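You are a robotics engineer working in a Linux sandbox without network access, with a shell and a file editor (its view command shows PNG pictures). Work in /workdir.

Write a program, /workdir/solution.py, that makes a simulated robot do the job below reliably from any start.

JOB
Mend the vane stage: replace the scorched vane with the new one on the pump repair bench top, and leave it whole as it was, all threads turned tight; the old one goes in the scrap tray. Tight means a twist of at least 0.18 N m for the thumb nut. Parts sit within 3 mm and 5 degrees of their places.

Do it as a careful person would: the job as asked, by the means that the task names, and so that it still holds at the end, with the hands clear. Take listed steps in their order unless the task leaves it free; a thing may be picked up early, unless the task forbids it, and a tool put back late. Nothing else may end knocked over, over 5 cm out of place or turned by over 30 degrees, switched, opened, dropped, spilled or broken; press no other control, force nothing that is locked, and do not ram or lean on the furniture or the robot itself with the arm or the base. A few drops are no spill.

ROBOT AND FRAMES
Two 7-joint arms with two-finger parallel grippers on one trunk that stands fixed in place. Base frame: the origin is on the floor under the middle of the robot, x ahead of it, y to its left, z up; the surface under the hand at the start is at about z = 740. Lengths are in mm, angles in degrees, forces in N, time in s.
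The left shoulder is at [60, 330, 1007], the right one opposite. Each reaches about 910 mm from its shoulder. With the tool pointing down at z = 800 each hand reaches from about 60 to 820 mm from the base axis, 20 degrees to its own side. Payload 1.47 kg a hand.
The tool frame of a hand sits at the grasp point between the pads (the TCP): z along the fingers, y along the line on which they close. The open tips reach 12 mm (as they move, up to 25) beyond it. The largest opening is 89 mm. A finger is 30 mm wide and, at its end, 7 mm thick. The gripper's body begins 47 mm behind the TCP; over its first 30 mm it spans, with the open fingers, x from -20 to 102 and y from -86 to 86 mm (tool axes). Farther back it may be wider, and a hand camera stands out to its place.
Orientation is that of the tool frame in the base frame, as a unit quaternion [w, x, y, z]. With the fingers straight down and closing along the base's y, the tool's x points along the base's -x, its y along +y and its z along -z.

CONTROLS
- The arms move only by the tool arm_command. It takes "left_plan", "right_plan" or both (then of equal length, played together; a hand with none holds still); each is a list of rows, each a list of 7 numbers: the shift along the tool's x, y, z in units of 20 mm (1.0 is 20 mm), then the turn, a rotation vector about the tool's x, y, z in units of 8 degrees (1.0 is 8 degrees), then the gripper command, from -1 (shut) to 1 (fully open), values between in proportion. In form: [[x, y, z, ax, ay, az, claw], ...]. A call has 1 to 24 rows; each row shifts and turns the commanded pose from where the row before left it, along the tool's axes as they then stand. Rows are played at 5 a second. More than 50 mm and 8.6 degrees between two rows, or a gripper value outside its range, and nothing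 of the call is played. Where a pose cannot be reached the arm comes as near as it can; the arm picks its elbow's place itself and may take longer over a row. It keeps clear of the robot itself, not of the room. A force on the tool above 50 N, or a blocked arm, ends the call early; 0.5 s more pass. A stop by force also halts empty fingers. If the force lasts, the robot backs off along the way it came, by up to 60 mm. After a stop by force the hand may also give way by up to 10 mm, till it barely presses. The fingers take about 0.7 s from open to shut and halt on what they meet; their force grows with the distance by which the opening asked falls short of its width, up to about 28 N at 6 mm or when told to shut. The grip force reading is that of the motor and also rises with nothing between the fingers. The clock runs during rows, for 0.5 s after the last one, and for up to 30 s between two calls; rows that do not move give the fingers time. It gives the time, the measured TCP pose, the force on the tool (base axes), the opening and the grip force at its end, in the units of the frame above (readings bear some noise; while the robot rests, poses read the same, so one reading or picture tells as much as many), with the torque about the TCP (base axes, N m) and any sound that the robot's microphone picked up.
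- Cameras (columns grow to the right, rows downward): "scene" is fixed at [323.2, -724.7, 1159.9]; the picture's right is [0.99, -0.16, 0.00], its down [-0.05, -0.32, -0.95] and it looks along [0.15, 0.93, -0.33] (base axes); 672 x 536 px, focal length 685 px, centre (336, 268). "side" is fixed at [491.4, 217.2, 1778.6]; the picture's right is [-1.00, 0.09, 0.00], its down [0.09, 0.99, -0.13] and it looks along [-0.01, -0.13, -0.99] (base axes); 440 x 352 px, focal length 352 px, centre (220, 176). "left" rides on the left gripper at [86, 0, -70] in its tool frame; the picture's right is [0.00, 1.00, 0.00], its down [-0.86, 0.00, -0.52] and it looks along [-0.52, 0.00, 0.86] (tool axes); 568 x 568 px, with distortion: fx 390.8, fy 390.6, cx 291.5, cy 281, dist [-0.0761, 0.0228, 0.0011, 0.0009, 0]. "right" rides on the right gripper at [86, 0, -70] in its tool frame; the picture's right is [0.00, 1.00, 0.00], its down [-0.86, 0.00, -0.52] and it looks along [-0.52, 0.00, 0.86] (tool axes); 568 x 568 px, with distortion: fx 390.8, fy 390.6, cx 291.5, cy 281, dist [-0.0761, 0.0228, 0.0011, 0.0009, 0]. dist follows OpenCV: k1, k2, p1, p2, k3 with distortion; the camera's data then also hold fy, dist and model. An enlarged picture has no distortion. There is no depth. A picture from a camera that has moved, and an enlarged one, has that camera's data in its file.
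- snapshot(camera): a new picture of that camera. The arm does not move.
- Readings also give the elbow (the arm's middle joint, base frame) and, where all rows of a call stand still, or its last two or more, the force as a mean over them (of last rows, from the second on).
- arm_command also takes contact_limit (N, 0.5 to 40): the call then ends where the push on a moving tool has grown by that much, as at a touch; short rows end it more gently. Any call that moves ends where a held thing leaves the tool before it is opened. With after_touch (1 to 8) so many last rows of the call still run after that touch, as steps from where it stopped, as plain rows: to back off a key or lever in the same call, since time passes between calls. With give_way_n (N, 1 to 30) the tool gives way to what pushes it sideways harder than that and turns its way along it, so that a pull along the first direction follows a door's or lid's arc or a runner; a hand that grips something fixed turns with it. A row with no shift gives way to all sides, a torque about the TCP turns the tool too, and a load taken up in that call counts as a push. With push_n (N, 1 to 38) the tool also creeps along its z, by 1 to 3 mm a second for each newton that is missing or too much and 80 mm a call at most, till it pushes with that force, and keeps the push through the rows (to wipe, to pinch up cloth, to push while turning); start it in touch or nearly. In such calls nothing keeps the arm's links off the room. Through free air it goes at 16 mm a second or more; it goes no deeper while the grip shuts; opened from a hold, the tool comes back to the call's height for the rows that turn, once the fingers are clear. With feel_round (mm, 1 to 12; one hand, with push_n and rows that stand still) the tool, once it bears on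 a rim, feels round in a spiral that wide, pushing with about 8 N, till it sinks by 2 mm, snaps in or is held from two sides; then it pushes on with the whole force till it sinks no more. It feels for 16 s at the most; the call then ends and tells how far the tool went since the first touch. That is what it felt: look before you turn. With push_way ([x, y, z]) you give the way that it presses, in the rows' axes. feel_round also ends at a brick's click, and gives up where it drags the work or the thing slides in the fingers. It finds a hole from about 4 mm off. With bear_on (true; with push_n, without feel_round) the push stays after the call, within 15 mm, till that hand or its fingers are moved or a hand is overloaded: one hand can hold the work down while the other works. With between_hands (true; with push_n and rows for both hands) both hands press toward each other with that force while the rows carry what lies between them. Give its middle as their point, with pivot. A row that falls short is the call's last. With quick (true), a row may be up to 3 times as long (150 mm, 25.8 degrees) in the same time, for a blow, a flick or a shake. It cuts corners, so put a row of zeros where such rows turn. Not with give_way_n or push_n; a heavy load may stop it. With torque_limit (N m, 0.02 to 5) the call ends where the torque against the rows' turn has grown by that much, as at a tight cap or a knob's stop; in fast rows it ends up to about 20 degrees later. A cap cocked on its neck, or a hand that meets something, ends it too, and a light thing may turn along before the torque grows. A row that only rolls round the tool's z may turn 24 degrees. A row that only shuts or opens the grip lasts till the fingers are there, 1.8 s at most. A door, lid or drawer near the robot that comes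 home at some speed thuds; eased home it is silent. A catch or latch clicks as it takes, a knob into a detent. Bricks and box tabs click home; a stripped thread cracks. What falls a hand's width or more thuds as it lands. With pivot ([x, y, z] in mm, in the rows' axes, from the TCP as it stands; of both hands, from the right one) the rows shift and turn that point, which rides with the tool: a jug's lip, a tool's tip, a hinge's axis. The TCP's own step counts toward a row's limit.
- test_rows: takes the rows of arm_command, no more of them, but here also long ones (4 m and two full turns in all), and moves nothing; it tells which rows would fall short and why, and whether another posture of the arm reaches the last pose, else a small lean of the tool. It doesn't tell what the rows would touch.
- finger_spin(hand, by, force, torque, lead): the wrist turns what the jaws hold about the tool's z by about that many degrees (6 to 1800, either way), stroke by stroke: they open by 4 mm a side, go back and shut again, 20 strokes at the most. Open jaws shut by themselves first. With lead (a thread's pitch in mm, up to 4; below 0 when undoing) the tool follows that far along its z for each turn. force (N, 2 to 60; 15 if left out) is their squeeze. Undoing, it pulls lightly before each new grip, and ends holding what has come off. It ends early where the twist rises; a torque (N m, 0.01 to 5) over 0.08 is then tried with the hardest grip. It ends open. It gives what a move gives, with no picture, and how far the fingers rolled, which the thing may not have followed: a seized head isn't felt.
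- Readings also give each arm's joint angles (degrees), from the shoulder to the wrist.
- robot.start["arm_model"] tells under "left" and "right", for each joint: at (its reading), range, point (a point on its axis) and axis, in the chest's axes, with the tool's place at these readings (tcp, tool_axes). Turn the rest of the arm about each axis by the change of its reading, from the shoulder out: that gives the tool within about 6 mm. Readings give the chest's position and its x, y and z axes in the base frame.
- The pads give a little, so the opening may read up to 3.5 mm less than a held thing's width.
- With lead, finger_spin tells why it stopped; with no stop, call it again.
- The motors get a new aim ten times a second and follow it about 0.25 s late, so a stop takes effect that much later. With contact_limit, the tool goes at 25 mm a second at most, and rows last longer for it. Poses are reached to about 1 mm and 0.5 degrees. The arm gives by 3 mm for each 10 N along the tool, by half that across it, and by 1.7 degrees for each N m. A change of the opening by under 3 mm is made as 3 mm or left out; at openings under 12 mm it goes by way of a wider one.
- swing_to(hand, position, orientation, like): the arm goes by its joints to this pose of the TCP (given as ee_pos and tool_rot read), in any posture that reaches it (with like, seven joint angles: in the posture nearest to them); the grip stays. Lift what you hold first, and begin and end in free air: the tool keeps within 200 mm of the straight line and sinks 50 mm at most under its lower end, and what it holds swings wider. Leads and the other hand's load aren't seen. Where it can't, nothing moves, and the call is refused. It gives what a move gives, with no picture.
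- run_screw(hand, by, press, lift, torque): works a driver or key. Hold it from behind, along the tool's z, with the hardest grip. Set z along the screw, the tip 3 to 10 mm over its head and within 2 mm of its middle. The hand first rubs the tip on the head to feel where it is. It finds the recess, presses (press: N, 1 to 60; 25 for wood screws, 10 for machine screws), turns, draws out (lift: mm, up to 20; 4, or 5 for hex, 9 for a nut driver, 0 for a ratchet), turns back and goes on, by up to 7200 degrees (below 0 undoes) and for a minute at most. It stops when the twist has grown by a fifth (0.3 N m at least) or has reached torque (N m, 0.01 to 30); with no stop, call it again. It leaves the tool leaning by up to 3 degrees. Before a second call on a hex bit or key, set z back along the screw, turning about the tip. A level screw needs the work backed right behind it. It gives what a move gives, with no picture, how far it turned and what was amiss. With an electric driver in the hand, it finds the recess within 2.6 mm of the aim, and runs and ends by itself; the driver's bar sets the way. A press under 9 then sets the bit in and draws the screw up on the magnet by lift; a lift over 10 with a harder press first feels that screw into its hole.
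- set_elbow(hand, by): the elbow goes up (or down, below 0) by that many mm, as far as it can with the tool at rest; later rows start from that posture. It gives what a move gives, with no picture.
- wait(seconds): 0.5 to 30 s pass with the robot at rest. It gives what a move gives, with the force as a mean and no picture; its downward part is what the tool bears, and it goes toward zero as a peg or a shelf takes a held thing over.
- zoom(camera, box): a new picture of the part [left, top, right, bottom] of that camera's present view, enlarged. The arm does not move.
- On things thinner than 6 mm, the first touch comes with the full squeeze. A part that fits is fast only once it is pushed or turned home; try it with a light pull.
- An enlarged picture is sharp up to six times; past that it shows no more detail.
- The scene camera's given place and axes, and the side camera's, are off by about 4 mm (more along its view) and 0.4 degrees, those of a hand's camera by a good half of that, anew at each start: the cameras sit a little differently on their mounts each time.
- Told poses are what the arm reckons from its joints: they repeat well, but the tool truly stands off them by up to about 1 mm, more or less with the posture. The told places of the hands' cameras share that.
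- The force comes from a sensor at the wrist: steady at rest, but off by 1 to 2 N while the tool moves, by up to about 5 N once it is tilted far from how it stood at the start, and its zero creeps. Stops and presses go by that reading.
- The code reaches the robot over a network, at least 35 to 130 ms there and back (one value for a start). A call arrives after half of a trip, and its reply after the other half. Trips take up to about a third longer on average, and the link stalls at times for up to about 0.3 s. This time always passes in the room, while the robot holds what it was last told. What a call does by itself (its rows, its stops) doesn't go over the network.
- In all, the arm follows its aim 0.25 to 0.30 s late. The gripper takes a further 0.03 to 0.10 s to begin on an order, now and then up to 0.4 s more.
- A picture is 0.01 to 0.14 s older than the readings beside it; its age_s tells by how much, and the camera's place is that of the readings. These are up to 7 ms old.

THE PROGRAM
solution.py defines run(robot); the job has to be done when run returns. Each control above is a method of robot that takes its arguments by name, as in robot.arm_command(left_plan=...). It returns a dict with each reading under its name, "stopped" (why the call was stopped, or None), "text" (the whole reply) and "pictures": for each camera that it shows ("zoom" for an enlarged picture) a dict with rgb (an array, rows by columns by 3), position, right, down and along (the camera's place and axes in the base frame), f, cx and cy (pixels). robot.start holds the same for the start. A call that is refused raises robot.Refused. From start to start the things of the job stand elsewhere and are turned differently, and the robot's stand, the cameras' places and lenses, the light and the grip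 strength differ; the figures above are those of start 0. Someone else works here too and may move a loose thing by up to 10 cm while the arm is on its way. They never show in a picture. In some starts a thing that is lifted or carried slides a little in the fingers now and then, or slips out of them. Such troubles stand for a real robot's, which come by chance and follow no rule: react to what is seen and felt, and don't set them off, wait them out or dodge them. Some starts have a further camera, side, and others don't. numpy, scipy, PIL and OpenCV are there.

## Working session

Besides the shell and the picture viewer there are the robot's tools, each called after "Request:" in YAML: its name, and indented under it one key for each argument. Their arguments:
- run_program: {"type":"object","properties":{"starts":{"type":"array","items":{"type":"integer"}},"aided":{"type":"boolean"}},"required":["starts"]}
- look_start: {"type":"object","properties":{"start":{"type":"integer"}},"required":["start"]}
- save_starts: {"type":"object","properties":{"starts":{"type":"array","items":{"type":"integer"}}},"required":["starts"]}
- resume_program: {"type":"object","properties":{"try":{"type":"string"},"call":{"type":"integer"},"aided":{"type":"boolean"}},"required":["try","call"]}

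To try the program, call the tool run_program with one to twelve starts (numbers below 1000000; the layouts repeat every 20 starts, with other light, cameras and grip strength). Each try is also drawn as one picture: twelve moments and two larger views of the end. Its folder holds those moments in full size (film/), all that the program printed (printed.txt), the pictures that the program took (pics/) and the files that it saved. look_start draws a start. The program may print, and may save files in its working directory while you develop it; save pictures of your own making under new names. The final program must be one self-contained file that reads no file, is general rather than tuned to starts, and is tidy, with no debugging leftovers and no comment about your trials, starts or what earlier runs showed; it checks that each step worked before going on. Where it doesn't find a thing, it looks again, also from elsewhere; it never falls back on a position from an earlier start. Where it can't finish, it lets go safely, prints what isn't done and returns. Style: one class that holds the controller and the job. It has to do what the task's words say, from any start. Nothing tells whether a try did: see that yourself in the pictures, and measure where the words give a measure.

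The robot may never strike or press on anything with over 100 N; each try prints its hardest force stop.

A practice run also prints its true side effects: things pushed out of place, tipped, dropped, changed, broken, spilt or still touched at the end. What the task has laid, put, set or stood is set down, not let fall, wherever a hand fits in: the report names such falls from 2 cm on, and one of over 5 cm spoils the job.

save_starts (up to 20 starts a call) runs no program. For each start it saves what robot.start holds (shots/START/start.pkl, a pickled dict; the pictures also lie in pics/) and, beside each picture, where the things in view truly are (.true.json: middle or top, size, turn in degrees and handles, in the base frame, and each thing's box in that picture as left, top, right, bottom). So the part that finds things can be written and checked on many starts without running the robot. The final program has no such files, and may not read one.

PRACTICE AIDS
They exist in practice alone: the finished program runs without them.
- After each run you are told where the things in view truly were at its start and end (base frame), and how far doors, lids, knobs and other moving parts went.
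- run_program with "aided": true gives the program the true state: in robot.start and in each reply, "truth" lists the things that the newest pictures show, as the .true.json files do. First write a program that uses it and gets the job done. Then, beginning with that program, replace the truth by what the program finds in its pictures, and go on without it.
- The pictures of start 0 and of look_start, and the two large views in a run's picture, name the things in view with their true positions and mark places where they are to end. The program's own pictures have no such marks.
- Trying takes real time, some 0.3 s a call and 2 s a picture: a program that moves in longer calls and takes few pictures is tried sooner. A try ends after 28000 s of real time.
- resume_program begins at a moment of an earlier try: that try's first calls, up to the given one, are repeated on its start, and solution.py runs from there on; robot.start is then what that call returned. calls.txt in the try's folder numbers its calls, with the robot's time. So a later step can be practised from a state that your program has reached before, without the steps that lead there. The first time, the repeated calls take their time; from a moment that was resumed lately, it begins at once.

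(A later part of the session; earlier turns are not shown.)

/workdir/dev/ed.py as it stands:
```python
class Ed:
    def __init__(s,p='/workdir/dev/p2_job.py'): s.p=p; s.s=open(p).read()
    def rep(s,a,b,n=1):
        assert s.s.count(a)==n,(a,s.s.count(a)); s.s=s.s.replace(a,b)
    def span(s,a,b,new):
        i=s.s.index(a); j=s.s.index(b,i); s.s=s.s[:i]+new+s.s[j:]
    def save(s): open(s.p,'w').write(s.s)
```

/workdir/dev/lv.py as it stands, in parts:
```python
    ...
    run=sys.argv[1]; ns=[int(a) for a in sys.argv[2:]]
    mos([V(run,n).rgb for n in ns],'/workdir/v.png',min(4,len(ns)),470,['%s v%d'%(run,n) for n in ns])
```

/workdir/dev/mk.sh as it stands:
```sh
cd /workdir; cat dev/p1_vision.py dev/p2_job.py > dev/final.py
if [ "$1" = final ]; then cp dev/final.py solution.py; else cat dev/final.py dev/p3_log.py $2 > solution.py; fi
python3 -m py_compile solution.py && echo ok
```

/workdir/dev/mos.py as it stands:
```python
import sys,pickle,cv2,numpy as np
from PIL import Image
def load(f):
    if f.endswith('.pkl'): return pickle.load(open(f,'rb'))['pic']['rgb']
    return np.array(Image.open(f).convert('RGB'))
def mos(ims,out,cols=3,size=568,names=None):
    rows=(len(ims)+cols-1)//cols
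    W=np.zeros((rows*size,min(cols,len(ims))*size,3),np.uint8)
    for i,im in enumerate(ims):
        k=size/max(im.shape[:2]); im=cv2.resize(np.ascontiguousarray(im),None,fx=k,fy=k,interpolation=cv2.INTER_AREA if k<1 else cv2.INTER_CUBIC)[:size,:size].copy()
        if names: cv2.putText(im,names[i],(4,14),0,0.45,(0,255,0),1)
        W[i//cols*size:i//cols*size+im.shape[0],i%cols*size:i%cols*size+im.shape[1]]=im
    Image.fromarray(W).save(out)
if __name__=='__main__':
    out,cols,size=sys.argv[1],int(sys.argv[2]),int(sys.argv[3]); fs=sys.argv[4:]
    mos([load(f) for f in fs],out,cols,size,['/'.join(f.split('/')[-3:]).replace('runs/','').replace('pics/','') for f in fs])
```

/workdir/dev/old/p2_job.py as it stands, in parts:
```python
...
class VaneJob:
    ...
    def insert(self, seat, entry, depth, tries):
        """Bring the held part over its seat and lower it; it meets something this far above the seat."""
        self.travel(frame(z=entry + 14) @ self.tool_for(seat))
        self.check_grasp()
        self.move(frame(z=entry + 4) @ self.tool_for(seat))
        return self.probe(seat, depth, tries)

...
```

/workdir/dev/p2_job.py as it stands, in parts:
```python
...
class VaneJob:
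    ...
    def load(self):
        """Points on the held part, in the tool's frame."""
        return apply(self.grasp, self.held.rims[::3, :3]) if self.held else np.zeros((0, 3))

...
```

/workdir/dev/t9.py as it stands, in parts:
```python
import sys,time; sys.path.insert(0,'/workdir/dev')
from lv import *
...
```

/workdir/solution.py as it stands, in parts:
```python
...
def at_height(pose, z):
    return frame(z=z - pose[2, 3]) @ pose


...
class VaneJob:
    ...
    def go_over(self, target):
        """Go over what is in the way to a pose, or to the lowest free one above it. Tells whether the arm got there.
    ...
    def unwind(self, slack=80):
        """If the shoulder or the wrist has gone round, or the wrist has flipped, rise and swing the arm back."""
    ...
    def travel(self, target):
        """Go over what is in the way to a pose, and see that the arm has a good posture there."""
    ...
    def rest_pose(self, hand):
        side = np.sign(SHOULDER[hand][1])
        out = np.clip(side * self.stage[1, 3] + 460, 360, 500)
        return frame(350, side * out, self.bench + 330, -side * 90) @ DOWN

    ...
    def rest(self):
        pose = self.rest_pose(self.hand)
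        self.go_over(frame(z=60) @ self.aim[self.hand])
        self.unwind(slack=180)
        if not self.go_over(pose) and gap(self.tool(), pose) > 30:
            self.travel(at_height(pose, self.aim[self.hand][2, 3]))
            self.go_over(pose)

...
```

Request:
run_program:
  starts: [100,101,102,103,104,105,106,107,108,109,110,111]

```text
start 100: the program ran to its end; ended at 658 s after 409 calls; force stops 0; side effects: none; picture: runs/056_start100/film.png
truly, at the start (base frame, mm): vane middle [506.0, -200.0, 758.0], turned -90.0 degrees; stator ring middle [446.0, 50.0, 801.0], turned -90.0 degrees; end cover middle [446.0, 50.0, 828.0], turned -90.0 degrees; thumb nut middle [446.0, 100.0, 830.0], turned -90.0 degrees; thumb nut middle [446.0, 0.0, 830.0], turned -90.0 degrees; scrap top [547.0, 359.0, 744.0], turned -123.0 degrees; scrap tray middle [547.0, 359.0, 752.0], turned -123.0 degrees; ring binder middle [736.0, 590.0, 899.0], turned -90.0 degrees; vane stage leaflet middle [719.0, 28.0, 873.0], turned -77.0 degrees
truly, at the end (base frame, mm): vane middle [446.0, 71.0, 800.0], turned -90.0 degrees; stator ring middle [446.0, 50.0, 801.0], turned -90.0 degrees; end cover middle [446.0, 50.0, 828.0], turned -90.0 degrees; thumb nut middle [446.0, 100.0, 830.0], turned 107.0 degrees; thumb nut middle [446.0, 0.0, 830.0], turned 77.0 degrees; scorched vane middle [544.0, 358.0, 758.0], turned -105.0 degrees; scrap top [547.0, 359.0, 744.0], turned -123.0 degrees; scrap tray middle [547.0, 359.0, 752.0], turned -123.0 degrees; ring binder middle [736.0, 590.0, 899.0], turned -90.0 degrees
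The vane stage is mended.

start 101: the program ran to its end; ended at 687 s after 414 calls; force stops 0; side effects: none; picture: runs/056_start101/film.png
truly, at the start (base frame, mm): vane middle [606.0, -200.0, 758.0], turned -90.0 degrees; stator ring middle [546.0, 50.0, 801.0], turned -90.0 degrees; end cover middle [546.0, 50.0, 828.0], turned -90.0 degrees; thumb nut middle [546.0, 100.0, 830.0], turned -90.0 degrees; thumb nut middle [546.0, 0.0, 830.0], turned -90.0 degrees; scrap top [476.0, 346.0, 744.0], turned -68.0 degrees; scrap tray middle [476.0, 346.0, 752.0], turned -68.0 degrees
truly, at the end (base frame, mm): vane middle [547.0, 29.0, 800.0], turned -90.0 degrees; vane middle [546.0, 71.0, 800.0], turned -90.0 degrees; stator ring middle [546.0, 50.0, 801.0], turned -90.0 degrees; end cover middle [546.0, 50.0, 828.0], turned -90.0 degrees; thumb nut middle [546.0, 100.0, 830.0], turned 83.0 degrees; thumb nut middle [546.0, 0.0, 830.0], turned 77.0 degrees; scorched vane middle [475.0, 341.0, 758.0], turned -89.0 degrees; scrap top [476.0, 346.0, 744.0], turned -68.0 degrees; scrap tray middle [476.0, 346.0, 752.0], turned -68.0 degrees
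The vane stage is mended.

start 102: the program ran to its end; ended at 676 s after 423 calls; force stops 0; side effects: none; picture: runs/056_start102/film.png
truly, at the start (base frame, mm): vane middle [506.0, -200.0, 758.0], turned -90.0 degrees; stator ring middle [446.0, 50.0, 801.0], turned -90.0 degrees; end cover middle [446.0, 50.0, 828.0], turned -90.0 degrees; thumb nut middle [446.0, 100.0, 830.0], turned -90.0 degrees; thumb nut middle [446.0, 0.0, 830.0], turned -90.0 degrees; scrap top [391.0, 334.0, 744.0], turned -64.0 degrees; scrap tray middle [391.0, 334.0, 752.0], turned -64.0 degrees; vane stage leaflet middle [666.0, 126.0, 873.0], turned -92.0 degrees; ring binder middle [736.0, 590.0, 899.0], turned -90.0 degrees
truly, at the end (base frame, mm): vane middle [446.0, 29.0, 800.0], turned -90.0 degrees; vane middle [446.0, 71.0, 800.0], turned -90.0 degrees; stator ring middle [446.0, 51.0, 801.0], turned -90.0 degrees; end cover middle [446.0, 51.0, 828.0], turned -90.0 degrees; thumb nut middle [446.0, 100.0, 830.0], turned 108.0 degrees; thumb nut middle [446.0, 0.0, 830.0], turned 74.0 degrees; scorched vane middle [392.0, 329.0, 758.0], turned -90.0 degrees; scrap top [391.0, 334.0, 744.0], turned -64.0 degrees; scrap tray middle [391.0, 334.0, 752.0], turned -64.0 degrees; ring binder middle [736.0, 590.0, 899.0], turned -90.0 degrees
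The vane stage is mended.

start 103: the program ran to its end; ended at 725 s after 466 calls; force stops 0; side effects: none; picture: runs/056_start103/film.png
truly, at the start (base frame, mm): vane middle [556.0, -250.0, 758.0], turned -90.0 degrees; stator ring middle [496.0, 0.0, 801.0], turned -90.0 degrees; end cover middle [496.0, 0.0, 828.0], turned -90.0 degrees; thumb nut middle [496.0, 50.0, 830.0], turned -90.0 degrees; thumb nut middle [496.0, -50.0, 830.0], turned -90.0 degrees; scrap top [486.0, 325.0, 744.0], turned -70.0 degrees; scrap tray middle [486.0, 325.0, 752.0], turned -70.0 degrees
truly, at the end (base frame, mm): vane middle [496.0, -21.0, 800.0], turned -90.0 degrees; vane middle [496.0, 21.0, 800.0], turned -90.0 degrees; stator ring middle [496.0, 0.0, 801.0], turned -90.0 degrees; end cover middle [497.0, 0.0, 828.0], turned -90.0 degrees; thumb nut middle [496.0, 50.0, 830.0], turned 100.0 degrees; thumb nut middle [496.0, -50.0, 830.0], turned 76.0 degrees; scorched vane middle [484.0, 323.0, 758.0], turned -90.0 degrees; scrap top [486.0, 325.0, 744.0], turned -70.0 degrees; scrap tray middle [486.0, 325.0, 752.0], turned -70.0 degrees
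The vane stage is mended.

start 104: the program ran to its end; ended at 904 s after 577 calls; force stops 0; side effects: none; picture: runs/056_start104/film.png
truly, at the start (base frame, mm): vane middle [606.0, -350.0, 758.0], turned -90.0 degrees; stator ring middle [546.0, -100.0, 801.0], turned -90.0 degrees; end cover middle [546.0, -100.0, 828.0], turned -90.0 degrees; thumb nut middle [546.0, -50.0, 830.0], turned -90.0 degrees; thumb nut middle [546.0, -150.0, 830.0], turned -90.0 degrees; scrap top [573.0, 181.0, 744.0], turned -108.0 degrees; scrap tray middle [573.0, 181.0, 752.0], turned -108.0 degrees
truly, at the end (base frame, mm): vane middle [545.0, -121.0, 800.0], turned -90.0 degrees; stator ring middle [546.0, -100.0, 801.0], turned -90.0 degrees; end cover middle [546.0, -100.0, 828.0], turned -90.0 degrees; thumb nut middle [546.0, -50.0, 830.0], turned -19.0 degrees; thumb nut middle [546.0, -150.0, 830.0], turned 87.0 degrees; scorched vane middle [571.0, 181.0, 758.0], turned -90.0 degrees; scrap top [573.0, 181.0, 744.0], turned -108.0 degrees; scrap tray middle [573.0, 181.0, 752.0], turned -108.0 degrees
The vane stage is mended.

start 105: the program ran to its end; ended at 696 s after 427 calls; force stops 0; side effects: none; picture: runs/056_start105/film.png
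truly, at the start (base frame, mm): vane middle [556.0, -350.0, 758.0], turned -90.0 degrees; stator ring middle [496.0, -100.0, 801.0], turned -90.0 degrees; end cover middle [496.0, -100.0, 828.0], turned -90.0 degrees; thumb nut middle [496.0, -50.0, 830.0], turned -90.0 degrees; thumb nut middle [496.0, -150.0, 830.0], turned -90.0 degrees; scrap top [539.0, 199.0, 744.0], turned -61.0 degrees; scrap tray middle [539.0, 199.0, 752.0], turned -61.0 degrees
truly, at the end (base frame, mm): stator ring middle [497.0, -100.0, 801.0], turned -90.0 degrees; end cover middle [496.0, -100.0, 828.0], turned -90.0 degrees; thumb nut middle [496.0, -50.0, 830.0], turned 95.0 degrees; thumb nut middle [496.0, -150.0, 830.0], turned 76.0 degrees; scorched vane middle [535.0, 202.0, 758.0], turned -90.0 degrees; scrap top [539.0, 199.0, 744.0], turned -61.0 degrees; scrap tray middle [539.0, 199.0, 752.0], turned -61.0 degrees
The vane stage is mended.

start 106: the program ran to its end; ended at 703 s after 415 calls; force stops 0; side effects: none; picture: runs/056_start106/film.png
truly, at the start (base frame, mm): vane middle [556.0, -300.0, 758.0], turned -90.0 degrees; stator ring middle [496.0, -50.0, 801.0], turned -90.0 degrees; end cover middle [496.0, -50.0, 828.0], turned -90.0 degrees; thumb nut middle [496.0, 0.0, 830.0], turned -90.0 degrees; thumb nut middle [496.0, -100.0, 830.0], turned -90.0 degrees; scrap top [620.0, 261.0, 744.0], turned -68.0 degrees; scrap tray middle [620.0, 261.0, 752.0], turned -68.0 degrees
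truly, at the end (base frame, mm): vane middle [496.0, -71.0, 800.0], turned -89.0 degrees; vane middle [496.0, -29.0, 800.0], turned -90.0 degrees; stator ring middle [496.0, -50.0, 801.0], turned -90.0 degrees; end cover middle [496.0, -49.0, 828.0], turned -90.0 degrees; thumb nut middle [496.0, 0.0, 830.0], turned 99.0 degrees; thumb nut middle [496.0, -100.0, 830.0], turned 92.0 degrees; scorched vane middle [611.0, 254.0, 758.0], turned -119.0 degrees; scrap top [620.0, 261.0, 744.0], turned -68.0 degrees; scrap tray middle [620.0, 261.0, 752.0], turned -68.0 degrees
The vane stage is mended.

start 107: the program ran to its end; ended at 652 s after 412 calls; force stops 0; side effects: none; picture: runs/056_start107/film.png
truly, at the start (base frame, mm): vane middle [656.0, -200.0, 758.0], turned -90.0 degrees; stator ring middle [596.0, 50.0, 801.0], turned -90.0 degrees; end cover middle [596.0, 50.0, 828.0], turned -90.0 degrees; thumb nut middle [596.0, 100.0, 830.0], turned -90.0 degrees; thumb nut middle [596.0, 0.0, 830.0], turned -90.0 degrees; scrap top [556.0, 280.0, 744.0], turned -63.0 degrees; scrap tray middle [556.0, 280.0, 752.0], turned -63.0 degrees
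truly, at the end (base frame, mm): vane middle [596.0, 28.0, 800.0], turned -90.0 degrees; stator ring middle [596.0, 50.0, 801.0], turned -90.0 degrees; end cover middle [596.0, 50.0, 828.0], turned -90.0 degrees; thumb nut middle [596.0, 100.0, 830.0], turned 96.0 degrees; thumb nut middle [596.0, 0.0, 830.0], turned 71.0 degrees; scorched vane middle [554.0, 278.0, 758.0], turned -90.0 degrees; scrap top [556.0, 280.0, 744.0], turned -63.0 degrees; scrap tray middle [556.0, 280.0, 752.0], turned -63.0 degrees
The vane stage is mended.

start 108: the program ran to its end; ended at 709 s after 437 calls; force stops 0; side effects: none; picture: runs/056_start108/film.png
truly, at the start (base frame, mm): vane middle [556.0, -300.0, 758.0], turned -90.0 degrees; stator ring middle [496.0, -50.0, 801.0], turned -90.0 degrees; end cover middle [496.0, -50.0, 828.0], turned -90.0 degrees; thumb nut middle [496.0, 0.0, 830.0], turned -90.0 degrees; thumb nut middle [496.0, -100.0, 830.0], turned -90.0 degrees; scrap top [522.0, 239.0, 744.0], turned -97.0 degrees; scrap tray middle [522.0, 239.0, 752.0], turned -97.0 degrees; vane stage leaflet middle [743.0, -74.0, 873.0], turned -93.0 degrees
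truly, at the end (base frame, mm): vane middle [496.0, -71.0, 800.0], turned -90.0 degrees; vane middle [496.0, -29.0, 800.0], turned -90.0 degrees; stator ring middle [496.0, -49.0, 801.0], turned -90.0 degrees; end cover middle [495.0, -50.0, 828.0], turned -90.0 degrees; thumb nut middle [496.0, 0.0, 830.0], turned 99.0 degrees; thumb nut middle [496.0, -100.0, 830.0], turned 79.0 degrees; scorched vane middle [519.0, 234.0, 758.0], turned -90.0 degrees; scrap top [522.0, 239.0, 744.0], turned -97.0 degrees; scrap tray middle [522.0, 239.0, 752.0], turned -97.0 degrees
The vane stage is mended.

start 109: the program ran to its end; ended at 747 s after 477 calls; force stops 0; side effects: none; picture: runs/056_start109/film.png
truly, at the start (base frame, mm): vane middle [606.0, -350.0, 758.0], turned -90.0 degrees; stator ring middle [546.0, -100.0, 801.0], turned -90.0 degrees; end cover middle [546.0, -100.0, 828.0], turned -90.0 degrees; thumb nut middle [546.0, -50.0, 830.0], turned -90.0 degrees; thumb nut middle [546.0, -150.0, 830.0], turned -90.0 degrees; scrap top [568.0, 200.0, 744.0], turned -100.0 degrees; scrap tray middle [568.0, 200.0, 752.0], turned -100.0 degrees
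truly, at the end (base frame, mm): vane middle [546.0, -121.0, 800.0], turned -89.0 degrees; stator ring middle [547.0, -100.0, 801.0], turned -90.0 degrees; end cover middle [546.0, -100.0, 828.0], turned -90.0 degrees; thumb nut middle [546.0, -50.0, 830.0], turned 92.0 degrees; thumb nut middle [546.0, -150.0, 830.0], turned 57.0 degrees; scorched vane middle [564.0, 201.0, 758.0], turned -90.0 degrees; scrap top [568.0, 200.0, 744.0], turned -100.0 degrees; scrap tray middle [568.0, 200.0, 752.0], turned -100.0 degrees
The vane stage is mended.

start 110: the program ran to its end; ended at 704 s after 423 calls; force stops 0; side effects: none; picture: runs/056_start110/film.png
truly, at the start (base frame, mm): vane middle [556.0, -250.0, 758.0], turned -90.0 degrees; stator ring middle [496.0, 0.0, 801.0], turned -90.0 degrees; end cover middle [496.0, 0.0, 828.0], turned -90.0 degrees; thumb nut middle [496.0, 50.0, 830.0], turned -90.0 degrees; thumb nut middle [496.0, -50.0, 830.0], turned -90.0 degrees; scrap top [575.0, 281.0, 744.0], turned -81.0 degrees; scrap tray middle [575.0, 281.0, 752.0], turned -81.0 degrees
truly, at the end (base frame, mm): vane middle [496.0, -21.0, 800.0], turned -91.0 degrees; vane middle [496.0, 21.0, 800.0], turned -90.0 degrees; stator ring middle [496.0, 1.0, 801.0], turned -90.0 degrees; end cover middle [496.0, 0.0, 828.0], turned -90.0 degrees; thumb nut middle [496.0, 50.0, 830.0], turned 96.0 degrees; thumb nut middle [496.0, -50.0, 830.0], turned 76.0 degrees; scorched vane middle [576.0, 281.0, 758.0], turned -105.0 degrees; scrap top [575.0, 281.0, 744.0], turned -81.0 degrees; scrap tray middle [575.0, 281.0, 752.0], turned -81.0 degrees
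The vane stage is mended.

start 111: the program ran to its end; ended at 658 s after 410 calls; force stops 0; side effects: none; picture: runs/056_start111/film.png
truly, at the start (base frame, mm): vane middle [556.0, -300.0, 758.0], turned -90.0 degrees; stator ring middle [496.0, -50.0, 801.0], turned -90.0 degrees; end cover middle [496.0, -50.0, 828.0], turned -90.0 degrees; thumb nut middle [496.0, 0.0, 830.0], turned -90.0 degrees; thumb nut middle [496.0, -100.0, 830.0], turned -90.0 degrees; scrap top [543.0, 270.0, 744.0], turned -113.0 degrees; scrap tray middle [543.0, 270.0, 752.0], turned -113.0 degrees
truly, at the end (base frame, mm): vane middle [496.0, -71.0, 800.0], turned -90.0 degrees; vane middle [496.0, -29.0, 800.0], turned -90.0 degrees; stator ring middle [496.0, -50.0, 801.0], turned -90.0 degrees; end cover middle [496.0, -50.0, 828.0], turned -90.0 degrees; thumb nut middle [496.0, 0.0, 830.0], turned 96.0 degrees; thumb nut middle [496.0, -100.0, 830.0], turned 79.0 degrees; scorched vane middle [540.0, 267.0, 758.0], turned -90.0 degrees; scrap top [543.0, 270.0, 744.0], turned -113.0 degrees; scrap tray middle [543.0, 270.0, 752.0], turned -113.0 degrees
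The vane stage is mended.
```

```bash
cd /workdir; head -3 runs/056_start104/calls.txt; awk '{ $1="";$2="";$3=""; print }' runs/056_start104/calls.txt | sort | uniq -c | sort -rn | head; for d in runs/056_*; do echo -n "$d pics $(ls $d/pics/*.png | wc -l) snap $(grep -c snapshot $d/calls.txt) swing $(grep -c swing $d/calls.txt); "; echo; done; ls runs/056_start100/pics/*.png | xargs -n1 basename | tr '\n' ' '
```

```text
1 1.7 s arm_command
2 4.7 s arm_command
3 7.5 s arm_command
    417    arm_command
     79    wait
     64    zoom
     15    snapshot
      2    swing_to
runs/056_start100 pics 51 snap 3 swing 1; 
runs/056_start101 pics 51 snap 3 swing 1; 
runs/056_start102 pics 52 snap 3 swing 2; 
runs/056_start103 pics 65 snap 7 swing 1; 
runs/056_start104 pics 83 snap 15 swing 2; 
runs/056_start105 pics 51 snap 3 swing 0; 
runs/056_start106 pics 52 snap 3 swing 1; 
runs/056_start107 pics 51 snap 3 swing 1; 
runs/056_start108 pics 54 snap 3 swing 1; 
runs/056_start109 pics 61 snap 7 swing 0; 
runs/056_start110 pics 51 snap 3 swing 1; 
runs/056_start111 pics 51 snap 3 swing 1; 
000_left.png 000_right.png 000_scene.png 000_side.png 007_zoom.png 015_zoom.png 019_zoom.png 022_zoom.png 026_zoom.png 029_zoom.png 037_zoom.png 045_zoom.png 048_zoom.png 052_zoom.png 055_zoom.png 059_zoom.png 063_right.png 066_zoom.png 070_zoom.png 119_zoom.png 123_zoom.png 167_zoom.png 170_zoom.png 181_zoom.png 191_zoom.png 194_zoom.png 204_zoom.png 213_zoom.png 220_zoom.png 225_zoom.png 228_zoom.png 242_left.png 251_left.png 253_zoom.png 260_zoom.png 263_zoom.png 266_zoom.png 269_zoom.png 295_zoom.png 298_zoom.png 311_zoom.png 321_zoom.png 324_zoom.png 336_zoom.png 346_zoom.png 349_zoom.png 363_zoom.png 398_zoom.png 401_zoom.png 415_zoom.png 455_zoom.png 
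```

View /workdir/runs/056_start104/film.png

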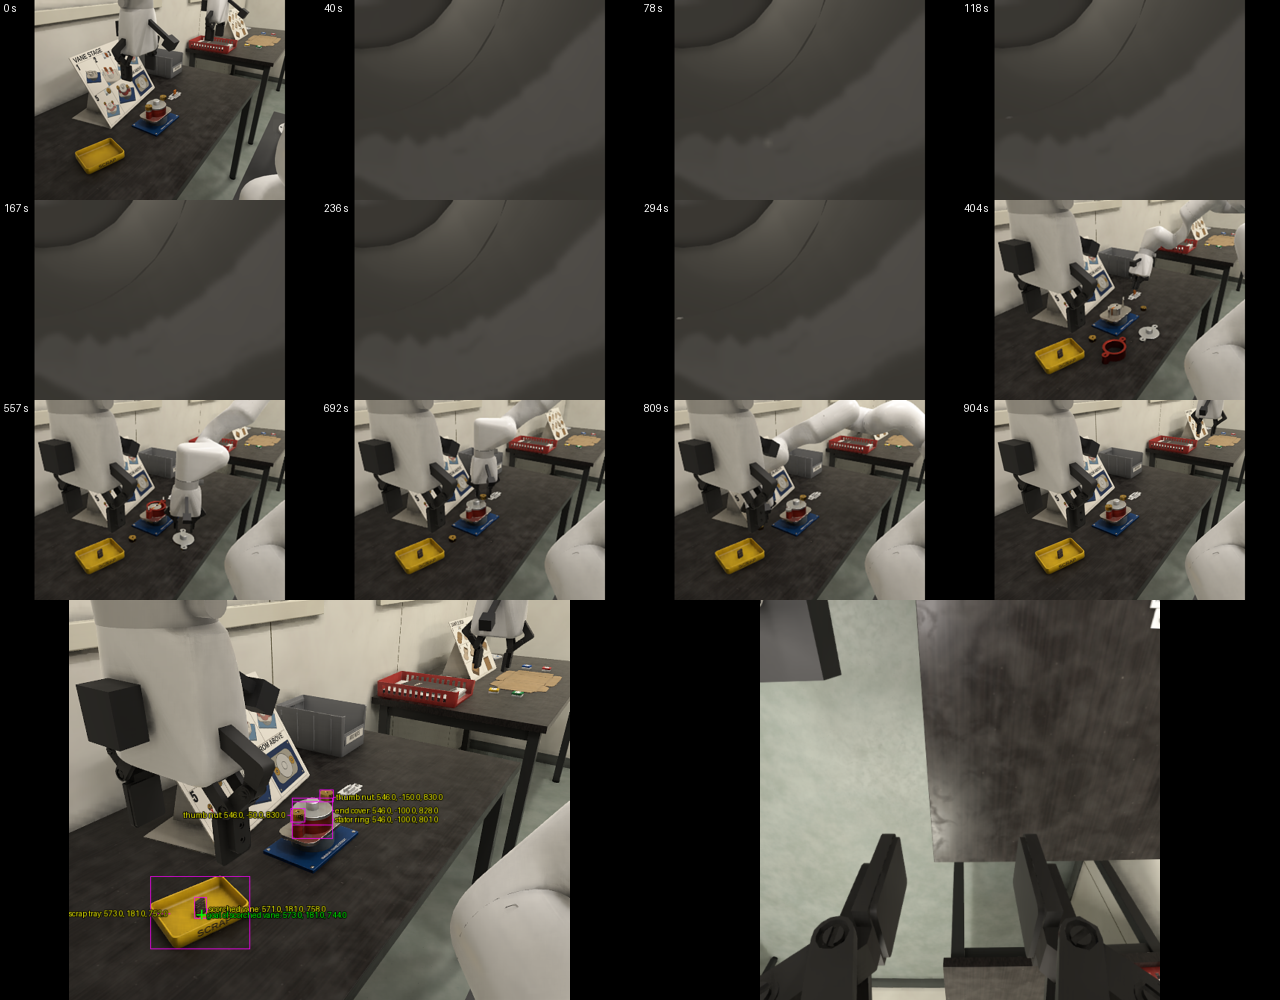

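```bash
cd /workdir; python3 - <<'E'
import json,glob,re,numpy as np
S={}
for f in glob.glob('runs/*/pics/000_scene.json')+glob.glob('shots/*/pics/000_scene.json'):
    n=int(re.findall(r'(?:start|shots/)(\d+)',f)[0]); S[n]=json.load(open(f))['position']
Y=[50,50,50,0,-100,-100,-50,50,-50,-100,0,-50,50,0,50,50,0,100,-50,50]
X=[446,546,446,496,546,496,496,596,496,546,496,496,446,446,446,496,596,446,446,446]
rows=[]
for n,p in S.items():
    side=np.sign(p[1]); out=np.clip(side*Y[n%20]+460,360,500)
    rows.append((np.hypot(p[0]-350,p[1]-side*out),n,np.round(p),np.round(np.array(p)-(X[n%20],Y[n%20],740)),out))
for r in sorted(rows,key=lambda r:r[0])[:16]: print(round(r[0]),*r[1:])
print(len(rows), np.percentile([r[0] for r in rows],[10,25,50,75]))
R=np.array([r[3] for r in rows]); print(R.min(0),R.max(0),abs(R[:,1]).min())
E
```

```text
277 67 [ 131.  670. 1264.] [-465.  620.  524.] 500.0
277 36 [ 119. -614. 1066.] [-477. -614.  326.] 460.0
288 110 [ 241. -726. 1244.] [-255. -726.  504.] 460.0
290 60 [ 230. -674. 1256.] [-216. -724.  516.] 410.0
292 61 [ 243. -681. 1258.] [-303. -731.  518.] 410.0
292 27 [ 224. -673. 1078.] [-372. -723.  338.] 410.0
295 107 [ 424. -695. 1225.] [-172. -745.  485.] 410.0
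300 7 [ 212.  766. 1138.] [-384.  716.  398.] 500.0
304 76 [ 332.  764. 1217.] [-264.  764.  477.] 460.0
305 71 [ 172. -747. 1124.] [-324. -697.  384.] 500.0
306 51 [ 186. -759. 1095.] [-310. -709.  355.] 500.0
307 83 [ 307. -764. 1180.] [-189. -764.  440.] 460.0
312 43 [ 162. -710. 1211.] [-334. -710.  471.] 460.0
315 78 [ 187.  680. 1172.] [-259.  730.  432.] 410.0
316 0 [ 323. -725. 1160.] [-123. -775.  420.] 410.0
322 100 [ 227. -708. 1154.] [-219. -758.  414.] 410.0
98 [305.75839741 335.78765341 363.56102735 401.97137451]
[ -697. -1096.   317.] [-31. 826. 662.] 558.0
```

```bash
cd /workdir; cat > dev/seeks.py <<'E'
# mosaic of what each search of an unaided run saw: python3 dev/seeks.py RUNGLOB
import sys,glob,cv2,os; sys.path.insert(0,'/workdir/dev')
from mos import mos
ims,labs=[],[]
for d in sorted(glob.glob('/workdir/runs/'+sys.argv[1])):
    fs=[f for f in sorted(glob.glob(d+'/pics/*.png')) if not os.path.basename(f).startswith('000')]
    k=''.join('z' if 'zoom' in f else 'S' for f in fs); print(os.path.basename(d),k)
    i=k.find('SSSS')
    while i>=0:
        for j in (i-1,i+1,i+4):
            ims.append(cv2.imread(fs[j])[...,::-1]); labs.append(d[-3:]+' '+os.path.basename(fs[j])[:-4])
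        i=k.find('SSSS',i+4)
if ims: mos(ims,'/workdir/v.png',6,230,labs)
E
python3 dev/seeks.py '056_*'; cat runs/056_start104/pics/000_scene.json
```

```text
056_start100 zzzzzzzzzzzzSzzzzzzzzzzzzzzSSzzzzzzzzzzzzzzzzzz
056_start101 zzzzzzzzzzzzSzzzzzzzzzzzzzzSSzzzzzzzzzzzzzzzzzz
056_start102 zzzzzzzzzzzzSzzzzzzzzzzzzzzzSSzzzzzzzzzzzzzzzzzz
056_start103 zzzzzzzzzzzzSzzzzzzzzzzzzzzSSzzzzzzzSSSSzzzzzzzzzzzzzzzzzzzzz
056_start104 zzzzzzzzzzzzSzzzzzzzzzzzzzzSSzzzzzzzzzzzSSSSzzzzzzzzzzSSSSzzzzzzzzzSSSSzzzzzzzz
056_start105 zzzzzzzzzzzzSzzzzzzzzzzzzzzSSzzzzzzzzzzzzzzzzzz
056_start106 zzzzzzzzzzzzSzzzzzzzzzzzzzzzSSzzzzzzzzzzzzzzzzzz
056_start107 zzzzzzzzzzzzSzzzzzzzzzzzzzzSSzzzzzzzzzzzzzzzzzz
056_start108 zzzzzzzzzzzzSzzzzzzzzzzzzzzSSzzzzzzzzzzzzzzzzzzzzz
056_start109 zzzzzzzzzzzzSzzzSSSSzzzzzzzzzzzzzzzzzSSzzzzzzzzzzzzzzzzzz
056_start110 zzzzzzzzzzzzSzzzzzzzzzzzzzzSSzzzzzzzzzzzzzzzzzz
056_start111 zzzzzzzzzzzzSzzzzzzzzzzzzzzSSzzzzzzzzzzzzzzzzzz
{"position": [86.1, 567.5, 1253.4], "right": [-0.8339, -0.5519, 0.0], "down": [-0.2506, 0.3787, -0.8909], "along": [0.4917, -0.743, -0.4541], "f": 628.5, "cx": 336.0, "cy": 268.0, "age_s": 0.128}
```

View /workdir/v.png

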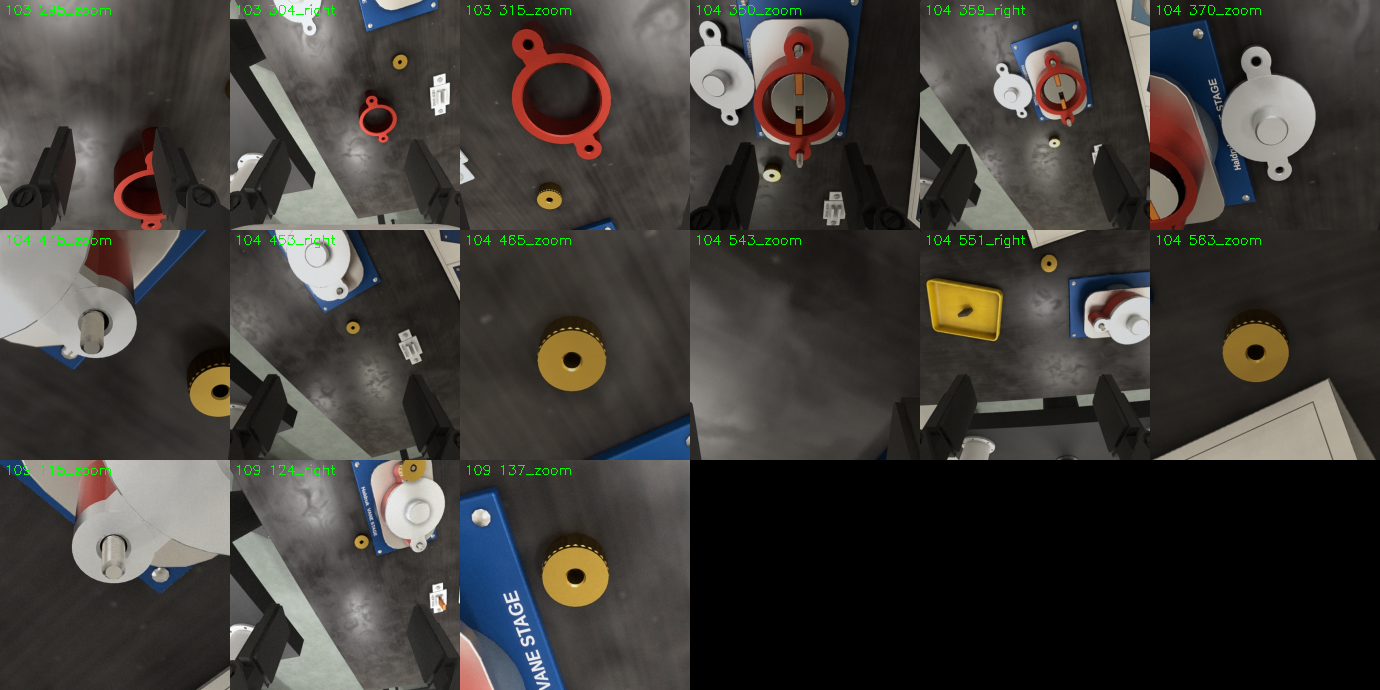

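```bash
cd /workdir; cp solution.py dev/final_056.py; python3 - <<'E'
import sys; sys.path.insert(0,'dev')
from ed import Ed
e=Ed()
e.rep('''    def rest(self):
        pose = self.rest_pose(self.hand)
''','''    def rest(self):
        """Take the hand out of the way, to its own side."""
        pose = self.rest_pose(self.hand)
''')
e.rep('''            self.travel(at_height(pose, self.aim[self.hand][2, 3]))
            self.go_over(pose)
''','''            self.travel(at_height(pose, self.aim[self.hand][2, 3]))
            self.go_over(pose)
        self.unwind()
''')
e.save()
E
sh dev/mk.sh final
```

```text
ok
```

Request:
run_program:
  starts: [112,113,114,115,116,117,118,119,120,124,127,129]

```text
start 112: the program ran to its end; ended at 744 s after 478 calls; force stops 0; side effects: none; picture: runs/057_start112/film.png
truly, at the start (base frame, mm): vane middle [506.0, -200.0, 758.0], turned -90.0 degrees; stator ring middle [446.0, 50.0, 801.0], turned -90.0 degrees; end cover middle [446.0, 50.0, 828.0], turned -90.0 degrees; thumb nut middle [446.0, 100.0, 830.0], turned -90.0 degrees; thumb nut middle [446.0, 0.0, 830.0], turned -90.0 degrees; scrap top [471.0, 275.0, 744.0], turned -81.0 degrees; scrap tray middle [471.0, 275.0, 752.0], turned -81.0 degrees; vane stage leaflet middle [738.0, 64.0, 873.0], turned -78.0 degrees
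truly, at the end (base frame, mm): vane middle [447.0, 28.0, 800.0], turned -90.0 degrees; vane middle [446.0, 71.0, 800.0], turned -90.0 degrees; stator ring middle [447.0, 50.0, 801.0], turned -90.0 degrees; end cover middle [447.0, 50.0, 828.0], turned -90.0 degrees; thumb nut middle [446.0, 100.0, 830.0], turned 88.0 degrees; thumb nut middle [446.0, 0.0, 830.0], turned 74.0 degrees; scorched vane middle [471.0, 271.0, 758.0], turned -90.0 degrees; scrap top [471.0, 275.0, 744.0], turned -81.0 degrees; scrap tray middle [471.0, 275.0, 752.0], turned -81.0 degrees
The vane stage is mended.

start 113: the program ran to its end; ended at 671 s after 428 calls; force stops 0; side effects: none; picture: runs/057_start113/film.png
truly, at the start (base frame, mm): vane middle [506.0, -250.0, 758.0], turned -90.0 degrees; stator ring middle [446.0, 0.0, 801.0], turned -90.0 degrees; end cover middle [446.0, 0.0, 828.0], turned -90.0 degrees; thumb nut middle [446.0, 50.0, 830.0], turned -90.0 degrees; thumb nut middle [446.0, -50.0, 830.0], turned -90.0 degrees; scrap top [484.0, 239.0, 744.0], turned -79.0 degrees; scrap tray middle [484.0, 239.0, 752.0], turned -79.0 degrees; vane stage leaflet middle [704.0, -47.0, 873.0], turned -79.0 degrees
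truly, at the end (base frame, mm): vane middle [445.0, -21.0, 800.0], turned -90.0 degrees; vane middle [446.0, 21.0, 800.0], turned -90.0 degrees; stator ring middle [447.0, 0.0, 801.0], turned -90.0 degrees; end cover middle [447.0, 0.0, 828.0], turned -90.0 degrees; thumb nut middle [446.0, 50.0, 830.0], turned 95.0 degrees; thumb nut middle [446.0, -50.0, 830.0], turned 79.0 degrees; scorched vane middle [482.0, 238.0, 758.0], turned -90.0 degrees; scrap top [484.0, 239.0, 744.0], turned -79.0 degrees; scrap tray middle [484.0, 239.0, 752.0], turned -79.0 degrees; ring binder middle [736.0, 540.0, 899.0], turned -90.0 degrees
The vane stage is mended.

start 114: the program ran to its end; ended at 701 s after 412 calls; force stops 0; side effects: none; picture: runs/057_start114/film.png
truly, at the start (base frame, mm): vane middle [506.0, -200.0, 758.0], turned -90.0 degrees; stator ring middle [446.0, 50.0, 801.0], turned -90.0 degrees; end cover middle [446.0, 50.0, 828.0], turned -90.0 degrees; thumb nut middle [446.0, 100.0, 830.0], turned -90.0 degrees; thumb nut middle [446.0, 0.0, 830.0], turned -90.0 degrees; scrap top [624.0, 248.0, 744.0], turned -91.0 degrees; scrap tray middle [624.0, 248.0, 752.0], turned -91.0 degrees; vane stage leaflet middle [639.0, -73.0, 873.0], turned -88.0 degrees
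truly, at the end (base frame, mm): vane middle [445.0, 29.0, 800.0], turned -90.0 degrees; stator ring middle [446.0, 50.0, 801.0], turned -90.0 degrees; end cover middle [446.0, 50.0, 828.0], turned -90.0 degrees; thumb nut middle [446.0, 100.0, 830.0], turned 99.0 degrees; thumb nut middle [446.0, 0.0, 830.0], turned 76.0 degrees; scorched vane middle [625.0, 251.0, 758.0], turned 105.0 degrees; scrap top [624.0, 248.0, 744.0], turned -91.0 degrees; ring binder middle [736.0, 590.0, 899.0], turned -90.0 degrees
The vane stage is mended.

start 115: the program ran to its end; ended at 808 s after 482 calls; force stops 0; side effects: none; picture: runs/057_start115/film.png
truly, at the start (base frame, mm): vane middle [556.0, -200.0, 758.0], turned -90.0 degrees; stator ring middle [496.0, 50.0, 801.0], turned -90.0 degrees; end cover middle [496.0, 50.0, 828.0], turned -90.0 degrees; thumb nut middle [496.0, 100.0, 830.0], turned -90.0 degrees; thumb nut middle [496.0, 0.0, 830.0], turned -90.0 degrees; scrap top [438.0, 266.0, 744.0], turned -122.0 degrees; scrap tray middle [438.0, 266.0, 752.0], turned -122.0 degrees; vane stage leaflet middle [772.0, -3.0, 873.0], turned -105.0 degrees
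truly, at the end (base frame, mm): vane middle [495.0, 29.0, 800.0], turned -90.0 degrees; vane middle [496.0, 71.0, 800.0], turned -90.0 degrees; stator ring middle [496.0, 50.0, 801.0], turned -90.0 degrees; end cover middle [497.0, 50.0, 828.0], turned -90.0 degrees; thumb nut middle [496.0, 100.0, 830.0], turned 95.0 degrees; thumb nut middle [496.0, 0.0, 830.0], turned 80.0 degrees; scorched vane middle [439.0, 261.0, 758.0], turned -90.0 degrees; scrap top [438.0, 266.0, 744.0], turned -122.0 degrees; scrap tray middle [438.0, 266.0, 752.0], turned -122.0 degrees
The vane stage is mended.

start 116: the program ran to its end; ended at 811 s after 487 calls; force stops 0; side effects: none; picture: runs/057_start116/film.png
truly, at the start (base frame, mm): vane middle [656.0, -250.0, 758.0], turned -90.0 degrees; stator ring middle [596.0, 0.0, 801.0], turned -90.0 degrees; end cover middle [596.0, 0.0, 828.0], turned -90.0 degrees; thumb nut middle [596.0, 50.0, 830.0], turned -90.0 degrees; thumb nut middle [596.0, -50.0, 830.0], turned -90.0 degrees; scrap top [628.0, 274.0, 744.0], turned -103.0 degrees
truly, at the end (base frame, mm): stator ring middle [596.0, 1.0, 801.0], turned -90.0 degrees; end cover middle [596.0, 0.0, 828.0], turned -90.0 degrees; thumb nut middle [596.0, 50.0, 830.0], turned 94.0 degrees; thumb nut middle [596.0, -50.0, 830.0], turned 79.0 degrees; scorched vane middle [626.0, 275.0, 758.0], turned -90.0 degrees; scrap top [628.0, 274.0, 744.0], turned -103.0 degrees
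The vane stage is mended.

start 117: the program ran to its end; ended at 727 s after 438 calls; force stops 0; side effects: none; picture: runs/057_start117/film.png
truly, at the start (base frame, mm): vane middle [506.0, -150.0, 758.0], turned -90.0 degrees; stator ring middle [446.0, 100.0, 801.0], turned -90.0 degrees; end cover middle [446.0, 100.0, 828.0], turned -90.0 degrees; thumb nut middle [446.0, 150.0, 830.0], turned -90.0 degrees; thumb nut middle [446.0, 50.0, 830.0], turned -90.0 degrees; scrap top [609.0, 316.0, 744.0], turned -88.0 degrees; vane stage leaflet middle [718.0, -6.0, 873.0], turned -95.0 degrees
truly, at the end (base frame, mm): vane middle [447.0, 78.0, 800.0], turned -90.0 degrees; stator ring middle [446.0, 100.0, 801.0], turned -90.0 degrees; end cover middle [446.0, 100.0, 828.0], turned -90.0 degrees; thumb nut middle [446.0, 150.0, 830.0], turned -35.0 degrees; thumb nut middle [446.0, 50.0, 830.0], turned -26.0 degrees; scorched vane middle [599.0, 314.0, 758.0], turned 120.0 degrees; scrap top [609.0, 316.0, 744.0], turned -88.0 degrees; ring binder middle [736.0, 640.0, 899.0], turned -90.0 degrees
The vane stage is mended.

start 118: the program ran to its end; ended at 742 s after 452 calls; force stops 0; side effects: none; picture: runs/057_start118/film.png
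truly, at the start (base frame, mm): vane middle [506.0, -300.0, 758.0], turned -90.0 degrees; stator ring middle [446.0, -50.0, 801.0], turned -90.0 degrees; end cover middle [446.0, -50.0, 828.0], turned -90.0 degrees; thumb nut middle [446.0, 0.0, 830.0], turned -90.0 degrees; thumb nut middle [446.0, -100.0, 830.0], turned -90.0 degrees; scrap top [474.0, 169.0, 744.0], turned -99.0 degrees; vane stage leaflet middle [692.0, -138.0, 873.0], turned -103.0 degrees; scrap tray middle [474.0, 169.0, 752.0], turned -99.0 degrees
truly, at the end (base frame, mm): vane middle [446.0, -71.0, 800.0], turned -90.0 degrees; vane middle [446.0, -29.0, 800.0], turned -90.0 degrees; stator ring middle [446.0, -49.0, 801.0], turned -90.0 degrees; end cover middle [446.0, -49.0, 828.0], turned -90.0 degrees; thumb nut middle [446.0, 0.0, 830.0], turned 85.0 degrees; thumb nut middle [446.0, -100.0, 830.0], turned 91.0 degrees; scorched vane middle [474.0, 167.0, 758.0], turned -90.0 degrees; scrap top [474.0, 169.0, 744.0], turned -99.0 degrees; scrap tray middle [474.0, 169.0, 752.0], turned -99.0 degrees; ring binder middle [736.0, 490.0, 899.0], turned -90.0 degrees
The vane stage is mended.

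start 119: the program ran to its end; ended at 678 s after 424 calls; force stops 0; side effects: none; picture: runs/057_start119/film.png
truly, at the start (base frame, mm): vane middle [506.0, -200.0, 758.0], turned -90.0 degrees; stator ring middle [446.0, 50.0, 801.0], turned -90.0 degrees; end cover middle [446.0, 50.0, 828.0], turned -90.0 degrees; thumb nut middle [446.0, 100.0, 830.0], turned -90.0 degrees; thumb nut middle [446.0, 0.0, 830.0], turned -90.0 degrees; scrap top [610.0, 315.0, 744.0], turned -94.0 degrees; vane stage leaflet middle [718.0, -72.0, 873.0], turned -104.0 degrees; scrap tray middle [610.0, 315.0, 752.0], turned -94.0 degrees
truly, at the end (base frame, mm): vane middle [446.0, 29.0, 800.0], turned -90.0 degrees; stator ring middle [446.0, 51.0, 801.0], turned -90.0 degrees; end cover middle [446.0, 50.0, 828.0], turned -90.0 degrees; thumb nut middle [446.0, 100.0, 830.0], turned 102.0 degrees; thumb nut middle [446.0, 0.0, 830.0], turned 78.0 degrees; scorched vane middle [606.0, 315.0, 758.0], turned 120.0 degrees; scrap top [610.0, 315.0, 744.0], turned -94.0 degrees; ring binder middle [736.0, 590.0, 899.0], turned -90.0 degrees
The vane stage is mended.

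start 120: the program ran to its end; ended at 669 s after 407 calls; force stops 0; side effects: none; picture: runs/057_start120/film.png
truly, at the start (base frame, mm): vane middle [506.0, -200.0, 758.0], turned -90.0 degrees; stator ring middle [446.0, 50.0, 801.0], turned -90.0 degrees; end cover middle [446.0, 50.0, 828.0], turned -90.0 degrees; thumb nut middle [446.0, 100.0, 830.0], turned -90.0 degrees; thumb nut middle [446.0, 0.0, 830.0], turned -90.0 degrees; scrap top [547.0, 358.0, 744.0], turned -123.0 degrees; scrap tray middle [547.0, 358.0, 752.0], turned -123.0 degrees; vane stage leaflet middle [719.0, 27.0, 873.0], turned -77.0 degrees
truly, at the end (base frame, mm): vane middle [446.0, 71.0, 800.0], turned -90.0 degrees; stator ring middle [446.0, 50.0, 801.0], turned -90.0 degrees; end cover middle [446.0, 49.0, 828.0], turned -90.0 degrees; thumb nut middle [446.0, 100.0, 830.0], turned 95.0 degrees; thumb nut middle [446.0, 0.0, 830.0], turned 81.0 degrees; scorched vane middle [543.0, 356.0, 758.0], turned -105.0 degrees; scrap top [547.0, 358.0, 744.0], turned -123.0 degrees; scrap tray middle [547.0, 358.0, 752.0], turned -123.0 degrees; ring binder middle [736.0, 590.0, 899.0], turned -90.0 degrees
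The vane stage is mended.

start 124: the program ran to its end; ended at 688 s after 414 calls; force stops 0; side effects: none; picture: runs/057_start124/film.png
truly, at the start (base frame, mm): vane middle [606.0, -350.0, 758.0], turned -90.0 degrees; stator ring middle [546.0, -100.0, 801.0], turned -90.0 degrees; end cover middle [546.0, -100.0, 828.0], turned -90.0 degrees; thumb nut middle [546.0, -50.0, 830.0], turned -90.0 degrees; thumb nut middle [546.0, -150.0, 830.0], turned -90.0 degrees; scrap top [573.0, 181.0, 744.0], turned -108.0 degrees; scrap tray middle [573.0, 181.0, 752.0], turned -108.0 degrees
truly, at the end (base frame, mm): vane middle [546.0, -121.0, 800.0], turned -90.0 degrees; stator ring middle [547.0, -100.0, 801.0], turned -90.0 degrees; end cover middle [546.0, -99.0, 828.0], turned -90.0 degrees; thumb nut middle [546.0, -50.0, 830.0], turned 73.0 degrees; thumb nut middle [546.0, -150.0, 830.0], turned 59.0 degrees; scorched vane middle [573.0, 180.0, 758.0], turned -90.0 degrees; scrap top [573.0, 181.0, 744.0], turned -108.0 degrees; scrap tray middle [573.0, 181.0, 752.0], turned -108.0 degrees
The vane stage is mended.

start 127: the program ran to its end; ended at 689 s after 424 calls; force stops 0; side effects: none; picture: runs/057_start127/film.png
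truly, at the start (base frame, mm): vane middle [656.0, -200.0, 758.0], turned -90.0 degrees; stator ring middle [596.0, 50.0, 801.0], turned -90.0 degrees; end cover middle [596.0, 50.0, 828.0], turned -90.0 degrees; thumb nut middle [596.0, 100.0, 830.0], turned -90.0 degrees; thumb nut middle [596.0, 0.0, 830.0], turned -90.0 degrees; scrap top [556.0, 280.0, 744.0], turned -63.0 degrees; scrap tray middle [556.0, 280.0, 752.0], turned -63.0 degrees
truly, at the end (base frame, mm): stator ring middle [595.0, 50.0, 801.0], turned -90.0 degrees; end cover middle [596.0, 51.0, 828.0], turned -90.0 degrees; thumb nut middle [596.0, 100.0, 830.0], turned 96.0 degrees; thumb nut middle [596.0, 0.0, 830.0], turned 74.0 degrees; scorched vane middle [551.0, 279.0, 758.0], turned -89.0 degrees; scrap top [556.0, 280.0, 744.0], turned -63.0 degrees; scrap tray middle [556.0, 280.0, 752.0], turned -63.0 degrees
The vane stage is mended.

start 129: the program ran to its end; ended at 805 s after 495 calls; force stops 0; side effects: none; picture: runs/057_start129/film.png
truly, at the start (base frame, mm): vane middle [606.0, -350.0, 758.0], turned -90.0 degrees; stator ring middle [546.0, -100.0, 801.0], turned -90.0 degrees; end cover middle [546.0, -100.0, 828.0], turned -90.0 degrees; thumb nut middle [546.0, -50.0, 830.0], turned -90.0 degrees; thumb nut middle [546.0, -150.0, 830.0], turned -90.0 degrees; scrap top [568.0, 200.0, 744.0], turned -100.0 degrees; scrap tray middle [568.0, 200.0, 752.0], turned -100.0 degrees; vane stage leaflet middle [756.0, -170.0, 873.0], turned -91.0 degrees
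truly, at the end (base frame, mm): vane middle [546.0, -121.0, 800.0], turned -90.0 degrees; stator ring middle [546.0, -99.0, 801.0], turned -90.0 degrees; end cover middle [546.0, -100.0, 828.0], turned -90.0 degrees; thumb nut middle [546.0, -50.0, 830.0], turned 98.0 degrees; thumb nut middle [546.0, -150.0, 830.0], turned 91.0 degrees; scorched vane middle [565.0, 197.0, 758.0], turned -91.0 degrees; scrap top [568.0, 200.0, 744.0], turned -100.0 degrees; scrap tray middle [568.0, 200.0, 752.0], turned -100.0 degrees
The vane stage is mended.
```

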